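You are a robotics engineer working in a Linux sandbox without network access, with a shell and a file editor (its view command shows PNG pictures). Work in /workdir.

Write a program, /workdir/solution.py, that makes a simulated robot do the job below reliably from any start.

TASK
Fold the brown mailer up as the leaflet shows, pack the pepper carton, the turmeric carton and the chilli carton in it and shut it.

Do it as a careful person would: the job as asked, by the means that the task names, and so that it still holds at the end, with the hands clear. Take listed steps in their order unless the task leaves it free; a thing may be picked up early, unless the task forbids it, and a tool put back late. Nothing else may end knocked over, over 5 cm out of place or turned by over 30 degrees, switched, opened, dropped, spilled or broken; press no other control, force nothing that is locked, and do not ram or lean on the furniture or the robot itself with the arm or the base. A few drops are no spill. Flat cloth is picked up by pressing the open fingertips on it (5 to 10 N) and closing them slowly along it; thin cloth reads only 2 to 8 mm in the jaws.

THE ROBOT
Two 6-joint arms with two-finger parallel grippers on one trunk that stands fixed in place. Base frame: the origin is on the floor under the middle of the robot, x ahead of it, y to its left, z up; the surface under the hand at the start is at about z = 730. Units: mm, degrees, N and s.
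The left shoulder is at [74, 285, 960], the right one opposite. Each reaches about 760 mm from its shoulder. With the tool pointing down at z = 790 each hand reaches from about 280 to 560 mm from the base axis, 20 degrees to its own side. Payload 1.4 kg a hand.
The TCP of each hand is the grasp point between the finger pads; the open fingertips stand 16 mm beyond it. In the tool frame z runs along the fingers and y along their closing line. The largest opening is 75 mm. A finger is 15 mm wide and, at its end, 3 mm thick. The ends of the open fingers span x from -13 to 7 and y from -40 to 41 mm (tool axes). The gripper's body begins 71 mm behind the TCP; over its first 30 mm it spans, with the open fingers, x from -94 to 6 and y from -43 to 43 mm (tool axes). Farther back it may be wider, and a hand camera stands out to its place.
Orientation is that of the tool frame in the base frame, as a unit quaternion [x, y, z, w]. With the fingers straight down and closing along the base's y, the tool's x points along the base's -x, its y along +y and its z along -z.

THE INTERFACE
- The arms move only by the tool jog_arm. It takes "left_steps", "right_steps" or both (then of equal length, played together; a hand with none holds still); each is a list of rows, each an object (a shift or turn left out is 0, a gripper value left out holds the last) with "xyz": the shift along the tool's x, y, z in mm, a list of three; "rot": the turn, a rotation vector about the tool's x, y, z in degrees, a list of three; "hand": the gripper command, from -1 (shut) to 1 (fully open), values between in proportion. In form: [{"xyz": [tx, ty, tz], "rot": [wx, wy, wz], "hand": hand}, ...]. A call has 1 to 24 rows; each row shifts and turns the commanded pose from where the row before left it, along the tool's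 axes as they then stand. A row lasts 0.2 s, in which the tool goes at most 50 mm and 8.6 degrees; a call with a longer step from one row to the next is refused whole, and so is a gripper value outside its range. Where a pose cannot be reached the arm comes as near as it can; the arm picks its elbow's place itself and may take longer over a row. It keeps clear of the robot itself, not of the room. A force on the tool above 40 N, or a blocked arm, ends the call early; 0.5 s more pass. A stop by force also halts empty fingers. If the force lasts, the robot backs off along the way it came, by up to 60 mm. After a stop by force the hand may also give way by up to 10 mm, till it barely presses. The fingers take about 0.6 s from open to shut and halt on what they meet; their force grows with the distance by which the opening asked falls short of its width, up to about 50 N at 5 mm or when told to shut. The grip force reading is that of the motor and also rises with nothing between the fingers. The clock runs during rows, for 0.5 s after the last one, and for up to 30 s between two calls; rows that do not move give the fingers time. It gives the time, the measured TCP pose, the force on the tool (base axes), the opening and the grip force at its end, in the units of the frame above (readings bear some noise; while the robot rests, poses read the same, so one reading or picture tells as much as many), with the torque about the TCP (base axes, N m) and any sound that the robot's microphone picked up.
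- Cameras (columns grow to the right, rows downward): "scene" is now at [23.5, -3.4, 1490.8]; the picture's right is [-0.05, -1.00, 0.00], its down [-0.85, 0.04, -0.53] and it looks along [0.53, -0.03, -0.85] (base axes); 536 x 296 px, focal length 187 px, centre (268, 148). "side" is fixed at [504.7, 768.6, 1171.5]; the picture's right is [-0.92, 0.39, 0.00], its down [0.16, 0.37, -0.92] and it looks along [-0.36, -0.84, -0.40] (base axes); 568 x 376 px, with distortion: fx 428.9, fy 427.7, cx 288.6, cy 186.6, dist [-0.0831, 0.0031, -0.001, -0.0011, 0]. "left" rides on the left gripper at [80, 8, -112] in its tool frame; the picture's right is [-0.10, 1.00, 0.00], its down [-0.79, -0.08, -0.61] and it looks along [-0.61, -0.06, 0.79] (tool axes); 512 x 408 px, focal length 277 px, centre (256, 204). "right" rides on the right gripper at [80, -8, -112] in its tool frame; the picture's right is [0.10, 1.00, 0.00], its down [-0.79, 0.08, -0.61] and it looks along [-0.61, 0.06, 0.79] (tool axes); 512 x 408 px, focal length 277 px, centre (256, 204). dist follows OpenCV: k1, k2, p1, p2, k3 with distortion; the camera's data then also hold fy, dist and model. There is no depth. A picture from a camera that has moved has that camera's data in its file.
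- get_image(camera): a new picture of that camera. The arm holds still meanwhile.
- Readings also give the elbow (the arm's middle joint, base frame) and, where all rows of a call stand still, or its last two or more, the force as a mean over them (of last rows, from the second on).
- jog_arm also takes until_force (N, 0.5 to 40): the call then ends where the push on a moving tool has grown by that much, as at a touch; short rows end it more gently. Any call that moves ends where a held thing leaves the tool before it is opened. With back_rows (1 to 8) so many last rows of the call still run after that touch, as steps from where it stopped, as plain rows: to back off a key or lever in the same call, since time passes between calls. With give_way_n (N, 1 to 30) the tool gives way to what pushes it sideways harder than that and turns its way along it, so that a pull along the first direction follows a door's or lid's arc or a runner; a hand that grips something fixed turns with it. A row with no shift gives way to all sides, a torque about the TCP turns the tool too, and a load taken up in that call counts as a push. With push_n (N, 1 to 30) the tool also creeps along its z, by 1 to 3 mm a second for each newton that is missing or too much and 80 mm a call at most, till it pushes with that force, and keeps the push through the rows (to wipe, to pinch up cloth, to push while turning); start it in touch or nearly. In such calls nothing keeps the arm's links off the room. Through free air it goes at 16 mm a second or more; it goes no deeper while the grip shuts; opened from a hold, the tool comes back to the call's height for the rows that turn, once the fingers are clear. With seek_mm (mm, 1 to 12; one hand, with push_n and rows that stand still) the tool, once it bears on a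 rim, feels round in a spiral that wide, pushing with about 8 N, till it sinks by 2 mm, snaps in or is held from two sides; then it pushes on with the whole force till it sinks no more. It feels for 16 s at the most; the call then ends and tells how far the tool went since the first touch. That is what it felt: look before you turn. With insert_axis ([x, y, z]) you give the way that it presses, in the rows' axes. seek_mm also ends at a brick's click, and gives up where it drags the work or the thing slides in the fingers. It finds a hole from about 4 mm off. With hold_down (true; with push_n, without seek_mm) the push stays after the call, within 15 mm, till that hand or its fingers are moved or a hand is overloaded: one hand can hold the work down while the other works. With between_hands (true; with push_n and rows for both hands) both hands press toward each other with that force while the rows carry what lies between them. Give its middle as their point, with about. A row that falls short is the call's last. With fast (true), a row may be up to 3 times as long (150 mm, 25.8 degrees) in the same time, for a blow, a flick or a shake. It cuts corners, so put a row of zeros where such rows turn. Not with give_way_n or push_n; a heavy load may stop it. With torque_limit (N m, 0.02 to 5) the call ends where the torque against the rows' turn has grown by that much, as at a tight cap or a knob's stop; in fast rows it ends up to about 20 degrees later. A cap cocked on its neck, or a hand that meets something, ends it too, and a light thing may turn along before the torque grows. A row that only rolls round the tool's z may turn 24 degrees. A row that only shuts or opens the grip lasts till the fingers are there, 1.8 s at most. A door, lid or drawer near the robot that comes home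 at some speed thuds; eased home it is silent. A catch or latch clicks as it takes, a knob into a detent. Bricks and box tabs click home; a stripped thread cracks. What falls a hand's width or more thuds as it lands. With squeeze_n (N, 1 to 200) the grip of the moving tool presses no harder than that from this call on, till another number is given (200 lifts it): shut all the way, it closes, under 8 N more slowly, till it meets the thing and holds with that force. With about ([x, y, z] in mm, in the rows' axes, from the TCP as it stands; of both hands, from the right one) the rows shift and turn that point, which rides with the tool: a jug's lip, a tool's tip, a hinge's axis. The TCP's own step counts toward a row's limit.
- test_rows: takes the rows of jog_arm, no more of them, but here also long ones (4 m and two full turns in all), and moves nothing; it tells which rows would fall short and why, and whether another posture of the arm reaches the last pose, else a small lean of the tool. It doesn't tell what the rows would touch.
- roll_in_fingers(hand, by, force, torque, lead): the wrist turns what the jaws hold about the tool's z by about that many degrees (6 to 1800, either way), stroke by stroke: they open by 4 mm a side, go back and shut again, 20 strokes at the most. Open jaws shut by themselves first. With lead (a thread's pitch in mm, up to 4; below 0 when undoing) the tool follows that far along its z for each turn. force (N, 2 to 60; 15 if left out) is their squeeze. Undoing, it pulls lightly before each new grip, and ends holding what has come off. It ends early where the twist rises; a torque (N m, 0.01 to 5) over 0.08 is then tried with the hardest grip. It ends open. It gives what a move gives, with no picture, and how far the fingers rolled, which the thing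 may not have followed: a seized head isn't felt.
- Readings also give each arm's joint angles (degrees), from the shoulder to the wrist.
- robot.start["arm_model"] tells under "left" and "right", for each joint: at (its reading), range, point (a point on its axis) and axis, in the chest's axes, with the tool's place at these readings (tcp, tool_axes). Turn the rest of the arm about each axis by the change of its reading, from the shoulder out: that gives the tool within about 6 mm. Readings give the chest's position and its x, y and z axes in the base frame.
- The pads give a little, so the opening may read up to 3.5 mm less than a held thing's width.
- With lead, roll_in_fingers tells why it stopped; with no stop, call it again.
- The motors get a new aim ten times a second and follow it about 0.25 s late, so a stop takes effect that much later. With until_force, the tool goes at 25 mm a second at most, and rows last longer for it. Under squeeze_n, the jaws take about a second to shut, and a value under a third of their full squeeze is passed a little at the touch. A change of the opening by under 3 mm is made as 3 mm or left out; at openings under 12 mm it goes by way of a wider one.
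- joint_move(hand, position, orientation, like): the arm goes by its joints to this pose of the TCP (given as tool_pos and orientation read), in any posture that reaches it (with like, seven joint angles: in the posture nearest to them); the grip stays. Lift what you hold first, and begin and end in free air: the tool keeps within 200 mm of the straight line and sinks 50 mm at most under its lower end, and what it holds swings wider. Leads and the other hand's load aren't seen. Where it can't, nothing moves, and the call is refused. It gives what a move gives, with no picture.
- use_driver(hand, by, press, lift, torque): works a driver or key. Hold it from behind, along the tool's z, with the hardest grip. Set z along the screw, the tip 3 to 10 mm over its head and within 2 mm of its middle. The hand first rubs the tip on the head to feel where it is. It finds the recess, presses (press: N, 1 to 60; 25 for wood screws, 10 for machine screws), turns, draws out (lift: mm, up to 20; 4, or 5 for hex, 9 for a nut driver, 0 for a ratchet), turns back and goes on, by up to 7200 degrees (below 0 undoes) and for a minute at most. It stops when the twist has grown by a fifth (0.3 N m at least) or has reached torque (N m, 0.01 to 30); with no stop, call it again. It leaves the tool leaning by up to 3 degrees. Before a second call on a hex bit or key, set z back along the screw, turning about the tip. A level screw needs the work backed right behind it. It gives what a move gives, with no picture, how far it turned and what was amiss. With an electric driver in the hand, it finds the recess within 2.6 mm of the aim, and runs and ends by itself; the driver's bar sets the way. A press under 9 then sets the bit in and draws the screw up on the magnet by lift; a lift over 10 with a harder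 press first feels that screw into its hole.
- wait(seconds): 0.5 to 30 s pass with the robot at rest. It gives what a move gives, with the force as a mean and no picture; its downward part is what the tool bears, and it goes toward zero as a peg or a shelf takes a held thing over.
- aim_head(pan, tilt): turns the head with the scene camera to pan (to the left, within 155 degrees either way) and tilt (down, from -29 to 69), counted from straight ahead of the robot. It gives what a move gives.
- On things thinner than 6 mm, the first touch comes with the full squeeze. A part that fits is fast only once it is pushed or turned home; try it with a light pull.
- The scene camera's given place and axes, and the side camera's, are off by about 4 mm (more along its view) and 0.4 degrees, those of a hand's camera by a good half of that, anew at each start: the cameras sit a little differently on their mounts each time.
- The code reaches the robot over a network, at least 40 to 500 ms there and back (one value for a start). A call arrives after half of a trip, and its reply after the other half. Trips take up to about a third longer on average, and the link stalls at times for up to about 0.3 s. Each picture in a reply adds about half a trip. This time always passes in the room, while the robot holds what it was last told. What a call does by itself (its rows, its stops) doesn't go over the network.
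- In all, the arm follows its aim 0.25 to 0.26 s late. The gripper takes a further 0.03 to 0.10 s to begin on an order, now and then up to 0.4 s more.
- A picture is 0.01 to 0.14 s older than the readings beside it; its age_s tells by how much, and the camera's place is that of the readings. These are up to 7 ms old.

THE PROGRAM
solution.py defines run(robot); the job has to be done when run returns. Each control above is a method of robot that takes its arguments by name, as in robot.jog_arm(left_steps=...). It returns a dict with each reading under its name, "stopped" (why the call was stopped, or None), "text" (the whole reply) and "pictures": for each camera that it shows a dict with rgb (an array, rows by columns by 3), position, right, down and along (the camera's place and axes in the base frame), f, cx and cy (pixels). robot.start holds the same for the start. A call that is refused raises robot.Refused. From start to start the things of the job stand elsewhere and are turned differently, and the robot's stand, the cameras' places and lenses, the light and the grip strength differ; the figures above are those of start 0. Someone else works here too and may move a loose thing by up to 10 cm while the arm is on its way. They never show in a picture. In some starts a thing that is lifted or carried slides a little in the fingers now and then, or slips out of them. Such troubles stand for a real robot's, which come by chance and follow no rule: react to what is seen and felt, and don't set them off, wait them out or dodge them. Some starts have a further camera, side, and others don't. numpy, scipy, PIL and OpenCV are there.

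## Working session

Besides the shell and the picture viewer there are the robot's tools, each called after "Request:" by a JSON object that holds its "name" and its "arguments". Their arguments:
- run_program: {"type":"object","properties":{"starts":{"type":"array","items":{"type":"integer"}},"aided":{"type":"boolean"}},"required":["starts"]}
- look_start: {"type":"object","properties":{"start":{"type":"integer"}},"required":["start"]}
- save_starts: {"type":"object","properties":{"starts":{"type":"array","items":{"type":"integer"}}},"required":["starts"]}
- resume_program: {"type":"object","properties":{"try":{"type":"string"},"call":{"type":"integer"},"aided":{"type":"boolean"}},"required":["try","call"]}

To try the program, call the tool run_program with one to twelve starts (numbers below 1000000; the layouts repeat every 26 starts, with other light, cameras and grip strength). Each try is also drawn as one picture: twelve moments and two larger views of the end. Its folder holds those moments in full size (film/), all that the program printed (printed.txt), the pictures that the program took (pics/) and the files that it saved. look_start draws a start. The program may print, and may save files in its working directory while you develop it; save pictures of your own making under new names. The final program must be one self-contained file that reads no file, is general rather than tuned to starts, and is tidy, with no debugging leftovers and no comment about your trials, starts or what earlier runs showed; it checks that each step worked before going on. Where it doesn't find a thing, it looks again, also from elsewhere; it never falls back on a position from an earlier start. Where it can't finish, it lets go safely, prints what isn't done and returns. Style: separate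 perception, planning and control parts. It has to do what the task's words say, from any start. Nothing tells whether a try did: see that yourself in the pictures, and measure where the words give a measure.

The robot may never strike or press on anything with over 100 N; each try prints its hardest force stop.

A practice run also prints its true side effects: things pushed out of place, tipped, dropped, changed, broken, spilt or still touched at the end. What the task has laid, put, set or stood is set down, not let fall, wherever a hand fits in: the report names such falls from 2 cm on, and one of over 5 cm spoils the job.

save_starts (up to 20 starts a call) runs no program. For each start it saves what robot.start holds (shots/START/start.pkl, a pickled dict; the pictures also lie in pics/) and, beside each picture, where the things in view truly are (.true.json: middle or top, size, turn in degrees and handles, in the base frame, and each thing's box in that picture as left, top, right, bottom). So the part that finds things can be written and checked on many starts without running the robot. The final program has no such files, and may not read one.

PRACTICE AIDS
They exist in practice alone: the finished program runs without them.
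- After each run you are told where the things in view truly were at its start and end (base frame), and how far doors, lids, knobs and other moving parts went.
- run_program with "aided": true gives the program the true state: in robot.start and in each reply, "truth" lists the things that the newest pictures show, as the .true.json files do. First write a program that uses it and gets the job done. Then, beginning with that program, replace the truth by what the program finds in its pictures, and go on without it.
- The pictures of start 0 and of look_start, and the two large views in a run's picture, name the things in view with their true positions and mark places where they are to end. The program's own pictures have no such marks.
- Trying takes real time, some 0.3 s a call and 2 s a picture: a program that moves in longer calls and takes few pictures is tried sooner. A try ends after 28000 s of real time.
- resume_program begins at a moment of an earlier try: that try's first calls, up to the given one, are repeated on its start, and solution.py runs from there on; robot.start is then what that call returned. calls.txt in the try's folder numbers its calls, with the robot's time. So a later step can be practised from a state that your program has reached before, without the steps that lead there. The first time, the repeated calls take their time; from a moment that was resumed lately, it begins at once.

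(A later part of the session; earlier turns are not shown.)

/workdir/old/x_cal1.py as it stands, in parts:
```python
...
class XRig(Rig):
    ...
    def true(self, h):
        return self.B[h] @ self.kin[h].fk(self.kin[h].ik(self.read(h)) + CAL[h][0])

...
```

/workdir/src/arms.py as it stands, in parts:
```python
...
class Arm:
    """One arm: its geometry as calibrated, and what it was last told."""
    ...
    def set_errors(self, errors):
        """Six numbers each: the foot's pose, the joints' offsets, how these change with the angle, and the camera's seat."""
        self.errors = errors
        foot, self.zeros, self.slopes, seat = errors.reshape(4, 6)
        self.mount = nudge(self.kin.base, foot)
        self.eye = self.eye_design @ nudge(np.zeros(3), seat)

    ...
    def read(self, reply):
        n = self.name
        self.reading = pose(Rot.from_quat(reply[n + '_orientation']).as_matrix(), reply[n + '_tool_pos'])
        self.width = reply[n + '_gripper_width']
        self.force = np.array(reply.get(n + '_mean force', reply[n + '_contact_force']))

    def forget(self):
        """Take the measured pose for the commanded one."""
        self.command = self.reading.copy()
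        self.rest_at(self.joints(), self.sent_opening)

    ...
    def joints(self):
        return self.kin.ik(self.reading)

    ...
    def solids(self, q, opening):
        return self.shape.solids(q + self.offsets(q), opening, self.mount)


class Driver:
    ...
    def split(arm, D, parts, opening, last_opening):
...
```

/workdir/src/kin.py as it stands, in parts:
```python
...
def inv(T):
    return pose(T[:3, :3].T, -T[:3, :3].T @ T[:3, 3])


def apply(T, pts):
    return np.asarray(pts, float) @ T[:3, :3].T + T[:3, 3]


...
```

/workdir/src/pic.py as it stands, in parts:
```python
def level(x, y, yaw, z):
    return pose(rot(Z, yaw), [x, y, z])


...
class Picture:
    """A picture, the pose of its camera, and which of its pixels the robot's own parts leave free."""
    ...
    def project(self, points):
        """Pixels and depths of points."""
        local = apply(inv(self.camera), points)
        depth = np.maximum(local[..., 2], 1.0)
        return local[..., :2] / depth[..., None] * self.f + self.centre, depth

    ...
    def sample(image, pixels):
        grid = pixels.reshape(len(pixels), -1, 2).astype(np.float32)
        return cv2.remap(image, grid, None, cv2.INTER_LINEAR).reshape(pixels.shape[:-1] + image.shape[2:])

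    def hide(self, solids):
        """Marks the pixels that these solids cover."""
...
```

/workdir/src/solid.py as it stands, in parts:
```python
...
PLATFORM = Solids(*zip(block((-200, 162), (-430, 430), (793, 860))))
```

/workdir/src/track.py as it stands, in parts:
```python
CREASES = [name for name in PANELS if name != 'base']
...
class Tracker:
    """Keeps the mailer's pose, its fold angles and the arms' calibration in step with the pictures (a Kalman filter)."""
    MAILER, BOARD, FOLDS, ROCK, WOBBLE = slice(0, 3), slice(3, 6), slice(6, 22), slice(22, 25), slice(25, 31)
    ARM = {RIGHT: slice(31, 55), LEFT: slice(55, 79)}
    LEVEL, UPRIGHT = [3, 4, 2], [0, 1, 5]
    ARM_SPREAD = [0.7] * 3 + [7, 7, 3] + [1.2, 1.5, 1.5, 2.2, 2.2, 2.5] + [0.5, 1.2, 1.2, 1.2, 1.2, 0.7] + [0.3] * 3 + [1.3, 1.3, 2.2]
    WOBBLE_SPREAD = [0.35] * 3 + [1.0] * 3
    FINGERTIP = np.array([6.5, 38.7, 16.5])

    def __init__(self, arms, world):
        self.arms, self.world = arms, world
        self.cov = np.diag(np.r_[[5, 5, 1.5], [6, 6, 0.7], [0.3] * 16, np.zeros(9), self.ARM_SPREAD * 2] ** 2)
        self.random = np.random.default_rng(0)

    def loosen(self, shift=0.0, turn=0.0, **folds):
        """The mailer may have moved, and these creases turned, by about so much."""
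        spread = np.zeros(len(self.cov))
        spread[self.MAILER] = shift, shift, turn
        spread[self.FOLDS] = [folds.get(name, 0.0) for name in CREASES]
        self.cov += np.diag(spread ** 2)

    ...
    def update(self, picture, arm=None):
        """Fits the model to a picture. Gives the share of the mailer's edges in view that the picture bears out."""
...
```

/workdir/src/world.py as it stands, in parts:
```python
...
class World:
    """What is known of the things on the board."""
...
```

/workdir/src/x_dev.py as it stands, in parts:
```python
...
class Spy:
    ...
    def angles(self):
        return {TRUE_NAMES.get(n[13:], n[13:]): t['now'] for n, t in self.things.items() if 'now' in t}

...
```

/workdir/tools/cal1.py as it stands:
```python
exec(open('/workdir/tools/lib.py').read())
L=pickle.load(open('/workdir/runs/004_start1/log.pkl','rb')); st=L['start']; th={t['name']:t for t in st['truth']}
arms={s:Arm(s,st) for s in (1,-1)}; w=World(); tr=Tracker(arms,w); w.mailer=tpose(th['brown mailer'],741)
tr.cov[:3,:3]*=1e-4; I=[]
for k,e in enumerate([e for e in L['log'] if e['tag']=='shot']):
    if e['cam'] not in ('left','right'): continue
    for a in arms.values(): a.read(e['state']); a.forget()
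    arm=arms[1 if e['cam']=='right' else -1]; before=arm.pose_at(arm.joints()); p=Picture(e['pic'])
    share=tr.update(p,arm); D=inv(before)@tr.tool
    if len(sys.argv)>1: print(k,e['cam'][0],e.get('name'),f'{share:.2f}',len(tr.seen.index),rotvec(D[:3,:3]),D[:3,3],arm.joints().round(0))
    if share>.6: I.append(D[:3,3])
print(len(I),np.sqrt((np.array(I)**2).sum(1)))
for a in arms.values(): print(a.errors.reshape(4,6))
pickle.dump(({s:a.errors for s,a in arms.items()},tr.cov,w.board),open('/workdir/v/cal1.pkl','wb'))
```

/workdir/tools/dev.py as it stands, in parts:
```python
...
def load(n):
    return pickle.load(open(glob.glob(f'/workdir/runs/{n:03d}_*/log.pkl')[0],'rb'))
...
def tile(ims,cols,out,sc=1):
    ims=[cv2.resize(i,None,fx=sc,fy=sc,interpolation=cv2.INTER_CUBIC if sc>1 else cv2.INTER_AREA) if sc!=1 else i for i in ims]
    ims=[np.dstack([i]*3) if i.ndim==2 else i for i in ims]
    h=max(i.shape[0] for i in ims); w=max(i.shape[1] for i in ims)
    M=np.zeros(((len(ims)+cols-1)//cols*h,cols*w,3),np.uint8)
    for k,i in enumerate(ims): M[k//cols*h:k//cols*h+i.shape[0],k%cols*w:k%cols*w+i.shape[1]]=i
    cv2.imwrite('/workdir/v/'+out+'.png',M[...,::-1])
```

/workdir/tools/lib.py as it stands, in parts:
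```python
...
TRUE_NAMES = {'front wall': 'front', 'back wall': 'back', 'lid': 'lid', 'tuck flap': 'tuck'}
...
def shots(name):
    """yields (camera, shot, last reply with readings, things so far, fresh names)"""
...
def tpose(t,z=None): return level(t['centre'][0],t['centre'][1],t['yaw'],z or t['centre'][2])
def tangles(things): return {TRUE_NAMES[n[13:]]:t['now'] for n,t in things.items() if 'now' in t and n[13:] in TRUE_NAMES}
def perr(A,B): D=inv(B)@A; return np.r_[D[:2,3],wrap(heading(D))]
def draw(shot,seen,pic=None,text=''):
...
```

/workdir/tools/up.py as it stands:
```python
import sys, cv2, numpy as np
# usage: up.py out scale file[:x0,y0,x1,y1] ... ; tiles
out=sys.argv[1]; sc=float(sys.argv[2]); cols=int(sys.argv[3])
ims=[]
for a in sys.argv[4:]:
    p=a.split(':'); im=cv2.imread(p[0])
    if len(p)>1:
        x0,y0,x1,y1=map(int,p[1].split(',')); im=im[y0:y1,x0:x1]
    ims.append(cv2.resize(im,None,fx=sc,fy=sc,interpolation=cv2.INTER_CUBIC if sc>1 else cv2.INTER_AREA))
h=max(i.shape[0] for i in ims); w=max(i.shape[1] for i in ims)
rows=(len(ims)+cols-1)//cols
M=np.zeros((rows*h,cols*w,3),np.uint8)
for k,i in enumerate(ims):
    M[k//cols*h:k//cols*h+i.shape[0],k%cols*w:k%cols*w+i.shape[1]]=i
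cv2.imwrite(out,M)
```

```bash
cd /workdir; sed -i 's/FINGERTIP = np.array(\[6.5, 38.7, 16.5\])/FINGERTIP = np.array([6.3, 39.5, 16.0])/; s/\[1.3, 1.3, 2.2\]/[1.5, 1.5, 2.5]/' src/track.py; python3 tools/cal1.py v | cut -c1-150
```

```text
1 l a 0.79 76 [0.2 2.5 1.8] [4.8 6.8 7.7] [ 33.  63.  43.  60.  69. -37.]
2 l b 0.80 77 [0.1 0.1 0. ] [-0.   0.2  0. ] [ 33.  63.  43.  60.  69. -37.]
3 l a 0.85 83 [-0.1  0.4  0.2] [-0.3  0.6 -0.8] [18. 39. 86. 50. 87. 45.]
4 l a 0.81 148 [-0.   0.3  0.1] [ 0.5 -0.1  2.3] [ 32.  -3. 140.  17.  76.  -4.]
5 l a 0.79 111 [-0.2  0.5  0.4] [ 2.1  3.5 -0.4] [ 59.  26. 103.  32. 105. -10.]
6 l a 0.81 119 [ 0.3 -0.2 -0.3] [-0.7 -1.1 -0.3] [ 14.   8. 126.  38.  70. -32.]
7 l b 0.81 119 [ 0.2 -0.1 -0.2] [-0.3 -0.5 -0.1] [ 14.   8. 126.  38.  70. -32.]
8 l a 0.81 107 [ 0.2 -0.1  0.3] [-0.1  0.5 -1. ] [ 44.  21. 117.  10.  91.  -1.]
9 l a 0.84 102 [0.1 0.3 0. ] [1.1 0.1 0.1] [ 27.   4. 134.  19. 104.  45.]
10 l a 0.80 116 [0.1 0.2 0.3] [2.6 0.2 1.1] [ 75.   6. 143.   3. 119. -39.]
11 l a 0.77 94 [ 0.2 -0.2  0.4] [-0.  -0.3  0.2] [ 67.  19. 124.  17. 104. -38.]
12 l b 0.77 94 [ 0.1 -0.2  0.2] [-0.6 -0.2 -0.3] [ 67.  19. 125.  17. 104. -38.]
13 l a 0.82 117 [0.2 0.2 0.1] [ 0.1 -0.2 -0.2] [ 40.   8. 138.   7. 114.  50.]
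14 l a 0.80 84 [-0.2 -0.5  0.2] [-1.7 -0.7 -1.8] [ 31.  65.  36.  64.  68. -27.]
15 l a 0.78 75 [0.1 0.1 0. ] [ 0.8 -0.1  0.2] [ 26.  62.  50.  46.  79. -35.]
16 l a 0.70 70 [-0.1 -0.1  0.2] [-1.2  0.8 -0.7] [40. 48. 79. 24. 72. 17.]
17 l b 0.70 70 [-0.1 -0.1  0.1] [-0.8  0.5 -0.6] [40. 48. 79. 24. 72. 17.]
18 l a 0.78 69 [-0.2  0.4 -0. ] [1.  1.6 1.7] [34. 69. 36. 71. 69. 23.]
19 l a 0.84 116 [ 0.1 -0.1 -0.3] [-0.7  0.4 -0. ] [ 36.  22. 114.  38. 100. -13.]
20 l a 0.75 76 [0.1 0.  0.1] [-0.4 -0.6 -0.5] [32. 52. 69. 28. 83. -5.]
21 l a 0.76 68 [ 0.1 -0.   0.1] [-0.3 -0.8  0. ] [ 48.  64.  40.  68.  86. -22.]
22 l b 0.76 69 [0.1 0.  0. ] [-0.3 -0.6 -0. ] [ 48.  64.  40.  68.  86. -22.]
23 l a 0.82 98 [-0.1  0.1 -0.2] [-0.   1.5 -1.5] [22. 37. 93. 24. 83.  6.]
24 l a 0.81 109 [-0.  -0.3 -0. ] [-1.2  0.4  0.2] [ 37.  22. 111.  44.  82.  18.]
25 l a 0.78 63 [ 0.1  0.3 -0.1] [1.  0.5 0.3] [ 39.  54.  59.  38. 103. -13.]
26 l a 0.70 86 [ 0.1 -0.1  0.1] [ 0.5  0.4 -0.1] [ 33.  63.  46.  67. 101.   1.]
27 l b 0.72 86 [ 0.  -0.2 -0.1] [ 0.1  0.8 -0.7] [ 33.  63.  46.  67. 101.   1.]
28 l a 0.82 133 [ 0.1 -0.3 -0.2] [-1.6 -0.1  0. ] [ 47.  27.  97.  56. 104.  25.]
29 r a 0.81 103 [-1.5  1.9 -2.2] [11.3 -3.   6.2] [ 43.  54.  53.  58.  99. -12.]
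30 r b 0.79 103 [-0.2 -0.2 -0.1] [ 0.1 -0.4  0.2] [ 43.  54.  53.  58.  99. -12.]
31 r a 0.74 59 [ 0.   0.2 -0.6] [-1.2 -2.5  4. ] [53. 66. 40. 46. 96. 18.]
32 r a 0.76 137 [ 0.  -0.3  0.3] [-0.2 -1.6 -3. ] [ 29.  65.  39.  76.  74. -70.]
33 r a 0.78 93 [-0.1  0.7  0.9] [0.1 0.4 2.4] [ 13.  23. 119.   7.  81.  38.]
34 r a 0.81 131 [0.4 0.1 0.1] [ 1.7 -5.   0.4] [ 58.  26. 105.  31.  94.  39.]
35 r b 0.82 130 [ 0.2 -0.1  0. ] [-1.2 -0.5 -0.3] [ 58.  26. 106.  30.  94.  39.]
36 r a 0.71 73 [0.1 0.2 0.1] [ 0.4 -1.5  0.2] [31. 62. 48. 51. 99. 37.]
37 r a 0.79 88 [ 0.   0.1 -0.1] [ 0.5 -0.5  0.3] [ 65.  15. 118.  23.  88. -45.]
38 r a 0.79 66 [ 0.  -0.2  0. ] [-1.1 -0.2 -0.1] [62. 48. 63. 70. 88. -7.]
39 r a 0.66 42 [ 0.1 -0.1  0.2] [-0.7 -2.  -1.1] [16. 71. 39. 49. 72. 56.]
40 r b 0.67 42 [-0.1 -0.1  0.2] [-0.3 -0.6 -1.2] [16. 71. 39. 49. 72. 56.]
41 r a 0.81 132 [-0.1 -0.1 -0.1] [-0.2 -0.2  0.3] [ 45.  22. 123.   9.  81.  12.]
42 r a 0.74 92 [ 0.3  0.1 -0. ] [-1.1 -0.6  0. ] [ 49.  50.  71.  47.  74. -27.]
43 r a 0.81 95 [-0.2 -0.5  0.1] [-2.7  0.6 -1.1] [13. 59. 58. 73. 73. 20.]
44 r a 0.76 83 [-0.2 -0.2  0.1] [-0.6  0.1 -0.8] [ 51.  61.  51.  63.  74. -16.]
45 r b 0.76 83 [-0.2 -0.2  0. ] [-0.4  0.2 -0.6] [ 51.  61.  51.  63.  74. -16.]
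46 r a 0.80 122 [-0.2 -0.  -0. ] [-0.4  0.1  0.7] [ 52.  44.  75.  43.  90. -10.]
47 r a 0.77 102 [ 0.2 -0.1  0.1] [-1.3 -0.7  0.9] [ 38.  37.  97.  19. 114. -14.]
48 r a 0.85 148 [-0.1 -0.1  0.1] [-0.6  0.1  0.2] [23. 42. 81. 51. 71. 10.]
49 r a 0.79 90 [-0.   0.   0.1] [-0.8 -0.6  0. ] [ 64.  40.  89.  51. 104.  69.]
50 r b 0.78 87 [-0.   0.   0.1] [-0.8 -0.4 -0.1] [ 64.  40.  89.  51. 104.  69.]
51 r a 0.81 90 [ 0.1 -0.1 -0.1] [-0.2  0.1 -0.3] [ 69.  28. 119.  18. 114. -47.]
52 r a 0.83 116 [-0.  -0.1 -0.2] [-0.6 -0.2  0.2] [ 60.  31. 103.  18. 104. -27.]
53 r a 0.82 153 [-0.  -0.1 -0.1] [-0.6  1.5  0.3] [ 23.  12. 130.   9.  73. -44.]
54 r a 0.84 126 [-0.1 -0.  -0.2] [-0.2 -0.5 -0.1] [55. 32. 95. 38. 89. -3.]
55 r b 0.84 126 [-0.1 -0.  -0.2] [-0.1 -0.4 -0.2] [55. 32. 95. 38. 89. -3.]
56 r a 0.76 80 [ 0.1  0.2 -0.1] [0.8 0.5 0.4] [52. 64. 45. 62. 85. -2.]
56 [11.4  0.2  1.1  2.4  4.1  1.3  0.6  1.1  1.1  2.8  0.4  0.7  0.3  2.6  0.8  1.5  1.1  2.5  0.8  0.9  0.8  0.7  2.1  1.3  1.1  0.6  1.1  1.6 13.2  
  5.2  1.3  1.6  0.8  1.1  2.4  1.4  0.5  1.3  3.   1.   0.7  0.8  1.7  0.6  1.   0.9  0.3  0.7  1.6  0.6  0.4  1. ]
[[-0.1 -1.6 -0.3  9.4 -3.1 -2.1]
 [-0.3  1.2  0.6  1.7 -2.6 -2.2]
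 [ 0.1  0.2 -0.3 -0.6 -0.7 -0. ]
 [-0.1 -0.1 -0.2  0.5 -2.8 -1.9]]
[[ 0.3 -1.2 -0.1 10.4 -3.5 -2.8]
 [-0.   0.8  0.2  2.4  0.4 -2.7]
 [-0.1  0.  -0.4 -0.5 -0.3 -0. ]
 [-0.1  0.2  0.   1.2 -0.9  5.2]]
```

```bash
cd /workdir; sed -i 's/WOBBLE_SPREAD = \[0.35\] \* 3 + \[1.0\] \* 3/WOBBLE_SPREAD = [0.25] * 3 + [0.8] * 3/' src/track.py; python3 tools/cal1.py >/dev/null; cat > tools/t_fold.py <<'E'
exec(open('/workdir/tools/lib.py').read())
ims=[]; rng=np.random.default_rng(int(os.environ.get('SEED',0)))
err,cov,board=pickle.load(open('/workdir/v/cal1.pkl','rb'))
st1=pickle.load(open('/workdir/shots/1/start.pkl','rb'))
for n in sys.argv[1].split(','):
    st,S=shots(f'0{n}_start1'); st.setdefault('arm_model',st1['arm_model'])
    for k,(cam,shot,last,th,fresh) in enumerate(S):
        if cam=='side': continue
        arms={s:Arm(s,st) for s in (1,-1)}; w=World(); tr=Tracker(arms,w); tr.cov=cov.copy(); w.board=board
        for s,a in arms.items(): a.set_errors(err[s]); a.read(last); a.forget()
        T=tpose(th['brown mailer'],741); A={**w.angles,**tangles(th)}
        w.mailer=T@level(*rng.normal(size=3)*[6,6,3],0)
        sp={c:(8. if 20<A[c] and c[:3] not in ('out','top','inn') and not(c[1:4]=='ear' and A['outer'+c[-1]]>45) and not (c=='front' and A['outerL']>45) else 1.5) for c in A}
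        if A['back']>20: sp['lid']=6.
        w.angles={c:A[c]+rng.normal()*sp[c] for c in A}; tr.loosen(7,3.5,**sp)
        arm=arms[1 if cam=='right' else -1]; p=Picture(shot); t=time.time()
        share=tr.update(p,arm); t=time.time()-t; sd=dict(zip(CREASES,np.sqrt(np.diag(tr.cov))[6:22]))
        fr={TRUE_NAMES.get(f[13:]) for f in fresh}
        print(len(ims),n,k,cam[0],f'{share:.2f} n{len(tr.seen.index)} {t:.1f}s tilt{th["brown mailer"]["tilt"]}',perr(w.mailer,T),' '.join(f'{c}{"" if c in fr else "?"}{A[c]:.0f}:{w.angles[c]-A[c]:+.0f}±{sd[c]:.0f}' for c in A if sp[c]>3))
        ims.append(draw(shot,tr.seen,p,f'{len(ims)}')[:330])
sel=[int(a) for a in sys.argv[2].split(',')] if len(sys.argv)>2 else range(min(12,len(ims)))
tile([ims[k] for k in sel],3,'a')
E
python3 tools/t_fold.py 17,25,29,31 0,1,2,3,4,5,6,7,8,9,10,11 | cut -c1-190
```

```text
0 17 1 r 0.71 n98 0.2s tilt0 [-0.5  0.6  0.6] front77:-1±1
1 17 2 l 0.80 n89 0.2s tilt0 [-0.8 -0.9  0.3] front77:-1±1
2 17 9 r 0.82 n108 0.2s tilt0 [ 1.8 -0.4  0.2] front?77:+12±8
3 17 10 l 0.80 n129 0.2s tilt0 [-0.1  0.8  0. ] front?77:+1±1
4 25 11 l 0.79 n71 0.3s tilt0 [ 1.8 -1.1  0. ] front89:+3±2 back60:+1±1 lid?-0:-2±1 fearL92:+2±4 bearL86:-3±2
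5 25 13 l 0.83 n99 0.4s tilt0 [-1.8  1.6 -0.5] front86:-2±1 back60:+2±1 lid?-0:-2±1 fearL91:-2±3 bearL86:+2±2
6 25 14 r 0.87 n73 0.4s tilt0 [-0.  -2.4  0.1] front86:+1±2 back60:-1±1 lid?-0:+0±2 fearL91:+2±8 bearL86:-0±2
7 29 2 l 0.66 n42 0.2s tilt0 [-1.   1.7  0.8] back?60:+2±2 lid?-0:-14±6
8 29 3 l 0.81 n50 0.2s tilt0 [-1.4 -0.1 -0.2] back?60:+1±2 lid?-0:-0±4
9 29 4 l 0.82 n77 0.3s tilt0 [-0.5 -0.7  0.3] back60:+7±2 lid-0:-10±3
10 29 5 l 0.81 n75 0.3s tilt0 [ 0.6 -1.3 -0.3] back60:+2±3 lid-0:+9±5
11 29 6 r 0.71 n66 0.2s tilt0 [ 6.6  2.1 -0.6] back?60:-1±2 lid-0:-1±6
12 29 7 r 0.78 n95 0.2s tilt0 [-1.  -0.1 -0.6] back60:-1±2 lid-0:+3±4
13 29 8 r 0.82 n85 0.2s tilt0 [ 0.8 -1.   0.2] back60:+4±3 lid-0:+6±5
14 29 9 r 0.00 n12 0.1s tilt0 [-3.7 -1.1 -4.2] back?60:+22±8 lid?-0:+6±6
15 29 10 r 0.00 n9 0.1s tilt0 [ 0.7 -6.4 -3. ] back?60:+6±8 lid-0:-7±6
16 29 11 r 0.81 n102 0.2s tilt0 [ 0.  -1.3  0.1] back60:+1±2 lid-0:-1±3
17 29 12 r 0.77 n94 0.3s tilt0 [-0.4 -1.1  0.2] back60:+0±3 lid?-0:-0±5
18 31 5 l 0.61 n46 0.4s tilt2 [ 0.5 -0.8  0.4] back71:-1±1 lid22:+1±5 wingR145:+16±8
19 31 6 l 0.50 n42 0.3s tilt2 [ 3.   8.1 -2.9] back71:+4±2 lid22:+0±4 wingR77:+6±7
20 31 7 l 0.62 n46 0.4s tilt2 [-5.2 -1.  -0.8] back71:-0±1 lid22:+1±4 wingR144:+0±5
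21 31 8 l 0.53 n58 0.4s tilt2 [ 1.1 -1.3  0.4] back71:+17±1 lid22:-11±4 wingR83:-2±7
22 31 9 l 0.70 n42 0.4s tilt2 [ 0.6 -1.3 -0.6] back71:-0±1 lid22:-1±4 wingR147:-3±6
23 31 10 l 0.61 n55 0.4s tilt2 [ 0.2 -1.2 -0.7] back71:+18±1 lid22:+7±2 wingR88:-4±8
24 31 17 l 0.70 n66 0.5s tilt0 [-5.2  4.6  2.1] back70:+0±1 lid51:+0±1 tuck100:+4±2 wingR103:+3±8 wingL103:-1±3
25 31 19 l 0.78 n49 0.5s tilt0 [-2.7 -0.4 -1.4] back?70:-0±1 lid80:+1±1 tuck94:+7±3 wingR103:-6±8 wingL103:-6±7
26 31 21 l 0.78 n60 0.5s tilt0 [-3.8  1.4 -0.3] back?70:-1±1 lid92:+0±1 tuck90:+8±4 wingR103:-5±8 wingL103:-4±8
27 31 23 l 0.71 n57 0.5s tilt0 [-5.8  1.5 -0.5] back?70:+18±1 lid95:-17±2 tuck78:-11±3 wingR104:-6±8 wingL104:-1±8
28 31 25 l 0.64 n61 0.5s tilt0 [-5.9  5.5  2. ] back?70:-19±2 lid97:+15±1 tuck77:-7±7 wingR108:+3±8 wingL108:+2±8
29 31 27 l 0.73 n67 0.5s tilt0 [-5.   3.4  2. ] back?70:+1±1 lid96:+1±1 tuck78:-14±8 wingR109:-6±8 wingL109:+10±8
30 31 28 r 0.77 n95 0.6s tilt0 [1.3 1.5 1.4] back?70:+0±1 lid96:-1±1 tuck78:+5±1 wingR109:+15±1 wingL109:-6±8
```

View /workdir/v/a.png

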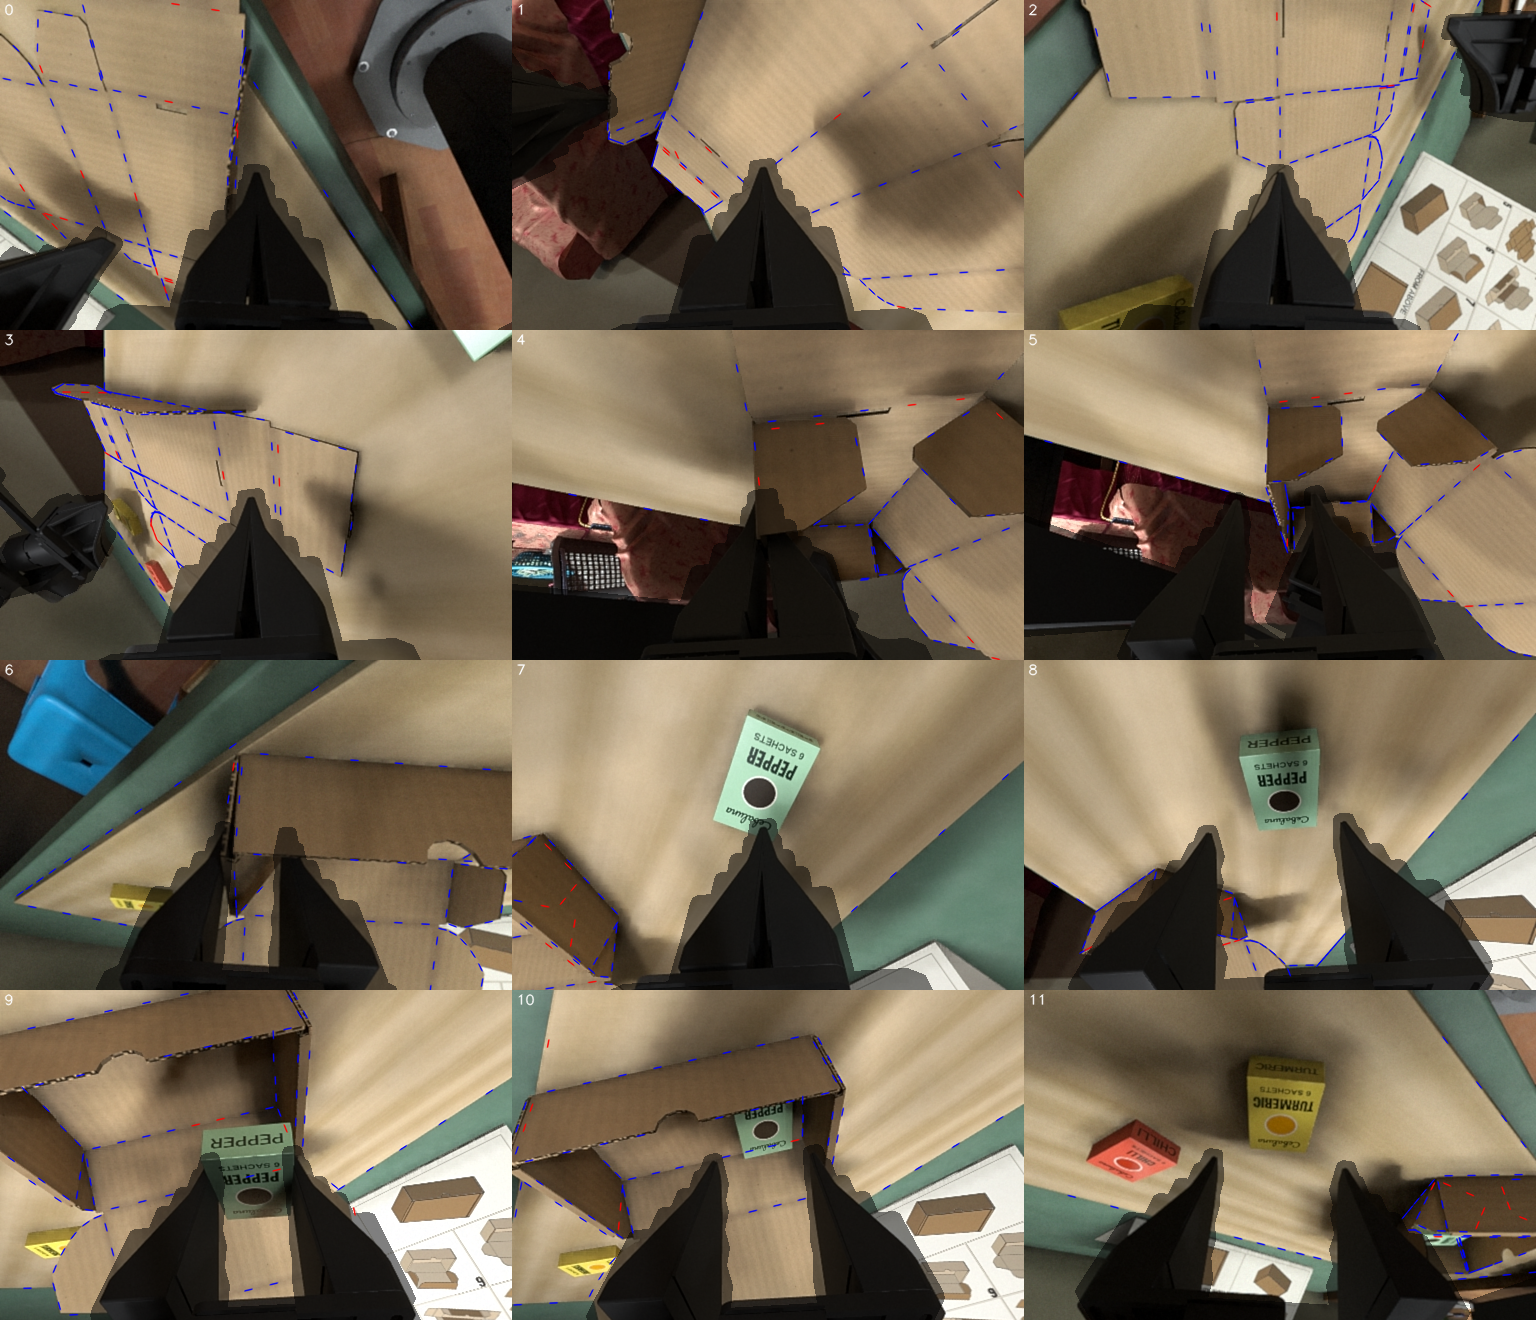

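```bash
cd /workdir; cat >> tools/t_fold.py <<'E'
E
sed -i 's/^        ims.append(draw/        if os.environ.get("DBG")==str(len(ims)): print({n:int((EDGES.panel[tr.seen.index]==j).sum()) for j,n in enumerate(PANELS)},{c:round(a) for c,a in A.items()})\n        ims.append(draw/' tools/t_fold.py; DBG=0 python3 tools/t_fold.py 25 0,1 | cut -c1-600; python3 tools/up.py v/b.png 1.5 1 v/a.png
```

```text
0 25 11 l 0.80 n71 0.4s tilt0 [-4.4 -2.  -0.9] front89:+0±2 back60:+2±1 lid?-0:-2±1 fearL92:+4±3 bearL86:+4±2
{'base': 0, 'front': 0, 'back': 5, 'lid': 6, 'tuck': 4, 'fearR': 0, 'bearR': 5, 'wingR': 14, 'outerR': 3, 'topR': 1, 'innerR': 8, 'fearL': 8, 'bearL': 6, 'wingL': 0, 'outerL': 8, 'topL': 0, 'innerL': 0} {'front': 89, 'back': 60, 'lid': 0, 'tuck': 0, 'fearR': 94, 'bearR': 90, 'wingR': 18, 'outerR': 91, 'topR': 86, 'innerR': 81, 'fearL': 92, 'bearL': 86, 'wingL': -1, 'outerL': 0, 'topL': 1, 'innerL': 1}
1 25 13 l 0.84 n102 0.5s tilt0 [-2.   1.5 -0.4] front86:-2±1 back60:+2±1 lid?-0:-2±1 fearL91:+1±3 bearL86:+3±2
2 25 14 r 0.84 n73 0.5s tilt0 [ 0.7 -1.9  0.3] front86:+0±2 back60:-1±1 lid?-0:-0±2 fearL91:-10±8 bearL86:-0±2
```

View /workdir/v/b.png

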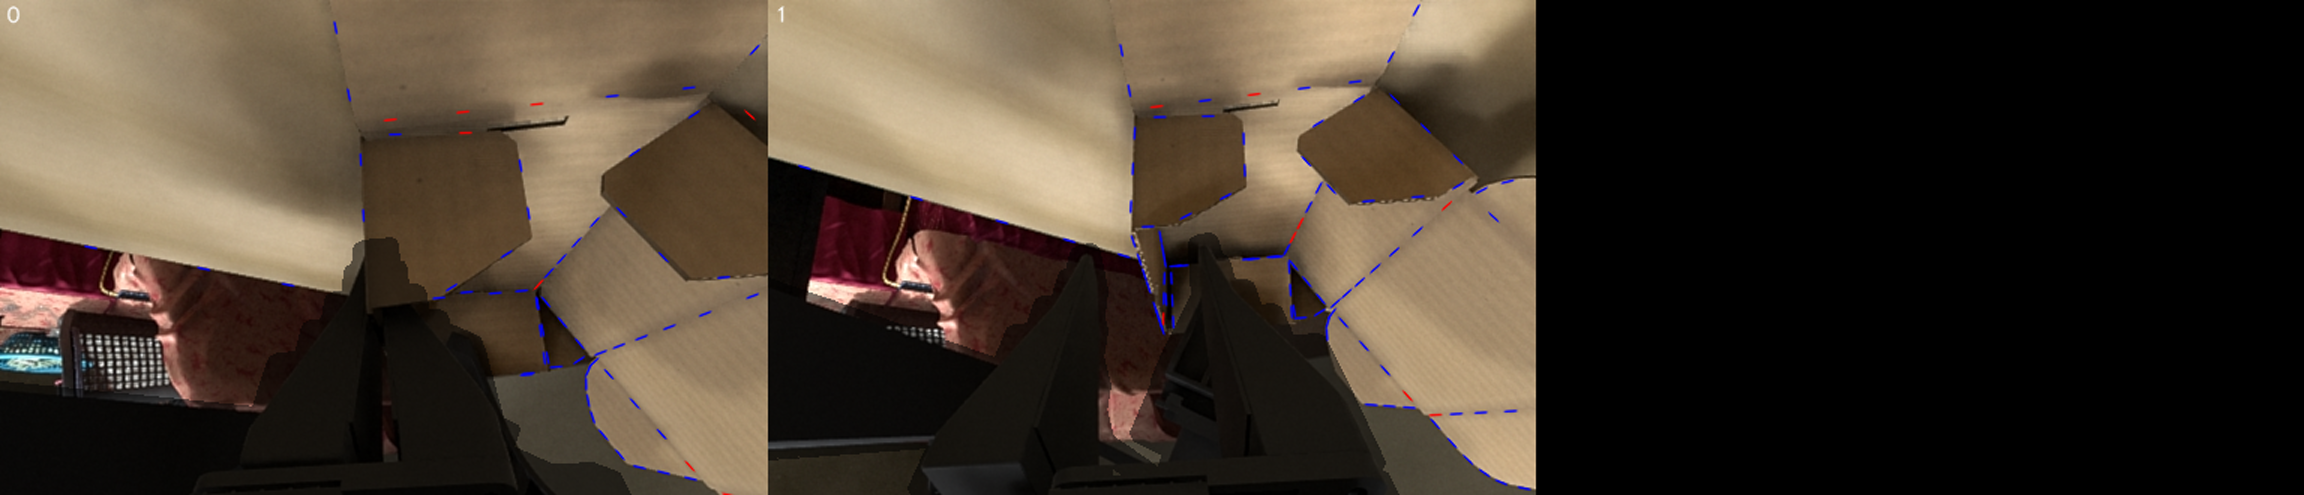

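```bash
cd /workdir; cat > /tmp/a.py <<'E'
exec(open('/workdir/tools/lib.py').read())
np.set_printoptions(precision=2)
R={n:[] for n in ('pepper','turmeric','chilli','table','card')}
def wood(p,B):
    g=np.array([(u,v,0) for u in np.arange(-430,431,20) for v in np.arange(-160,161,20)]); px,d=p.project(apply(B,g)); ok=(p.sample(p.free,px[:,None])[:,0]>.99)&(d>30)
    return np.median(p.sample(p.logs,px[:,None])[ok,0],0) if ok.sum()>10 else None
for s in range(26):
    st=pickle.load(open(f'/workdir/shots/{s}/start.pkl','rb')); T={}
    for f in glob.glob(f'/workdir/shots/{s}/pics/*.true.json'):
        for t in json.load(open(f))['things']: T[t['name']]=t
    if 'sample parcel work board' not in T: continue
    arms={k:Arm(k,st) for k in (1,-1)}; B=tpose(T['sample parcel work board'],740)
    for cam in ('scene','left','right'):
        p=Picture(st['pictures'][cam]); p.hide(PLATFORM)
        for a in arms.values(): p.hide(a.solids(a.joints(),a.width))
        w=wood(p,B)
        if w is None: continue
        rel=p.logs-w; F=np.dstack([rel[...,0]-rel[...,1],rel[...,1]-rel[...,2],rel.mean(2)])
        for n in ('pepper','turmeric','chilli'):
            px,d=p.project(apply(tpose(T[n+' carton']),[0,0,8]))
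            r=int(45*p.f/d); x,y=px.astype(int)
            if not(r<x<p.free.shape[1]-r and r<y<p.free.shape[0]-r) or p.free[y-r:y+r,x-r:x+r].mean()<.9 or apply(inv(B),tpose(T[n+' carton'])[:3,3])[1].__abs__()>110: continue
            f=F[y-r:y+r,x-r:x+r].reshape(-1,3); key={'pepper':-f[:,0]+.2*f[:,2],'turmeric':f[:,1],'chilli':f[:,0]}[n]
            R[n].append(np.median(f[key>np.percentile(key,88)],0))
        px,d=p.project(apply(B,[[350,260,-10],[-350,260,-10]]))
        for q,dd in zip(px,d):
            if dd>30 and p.sample(p.free,q[None,None])[0,0]>.99: R['table'].append(p.sample(F,q[None,None])[0,0])
for n,v in R.items():
    if v: print(n,len(v),np.percentile(v,[3,50,97],axis=0).T.tolist().__repr__() and np.percentile(v,[3,50,97],axis=0).T.round(2).tolist())
# leaflet
from scipy.optimize import least_squares
for s,c in ((0,[(352,215),(484,219),(500,118),(344,115)]),(10,[(293,683-444),(401,598-444),(362,501-444),(220,579-444)]),(13,[(314,1107-888),(422,1022-888),(384,918-888),(240,996-888)]),(18,[(318,1533-1332),(411,1461-1332),(383,1389-1332),(265,1442-1332)])):
    st,S=shots(f'032_start{s}'); p=Picture(S[0][1]); B=tpose(S[0][3]['sample parcel work board'],740); c=np.array(c)/1.5
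    def res(x):
        a,b,d,h,l=x; P=np.array([[a,d,-10],[b,d,-10],[b,d+l,h],[a,d+l,h]]); return (p.project(apply(B,P))[0]-c).ravel()
    r=least_squares(res,[-180,180,210,250,60]); print(s,r.x.round(),np.abs(r.fun).max().round(1))
E
python3 /tmp/a.py
```

```text
pepper 20 [[-0.37, -0.35, -0.3], [-0.08, -0.06, -0.04], [-0.58, -0.14, 0.18]]
turmeric 10 [[-0.04, -0.02, -0.0], [0.54, 0.57, 0.72], [-0.42, -0.18, -0.05]]
chilli 13 [[0.6, 0.65, 0.68], [-0.03, 0.01, 0.07], [-0.62, -0.43, -0.29]]
table 37 [[-0.4, -0.37, -0.1], [-0.21, -0.1, -0.08], [-1.37, -0.28, -0.15]]
0 [-187.  239.  210.  254.  155.] 1.4
10 [-220.  201.  222.  256.  150.] 1.6
13 [-134.  287.  218.  250.  160.] 1.1
18 [-113.  335.  264.  235.  150.] 2.7
```

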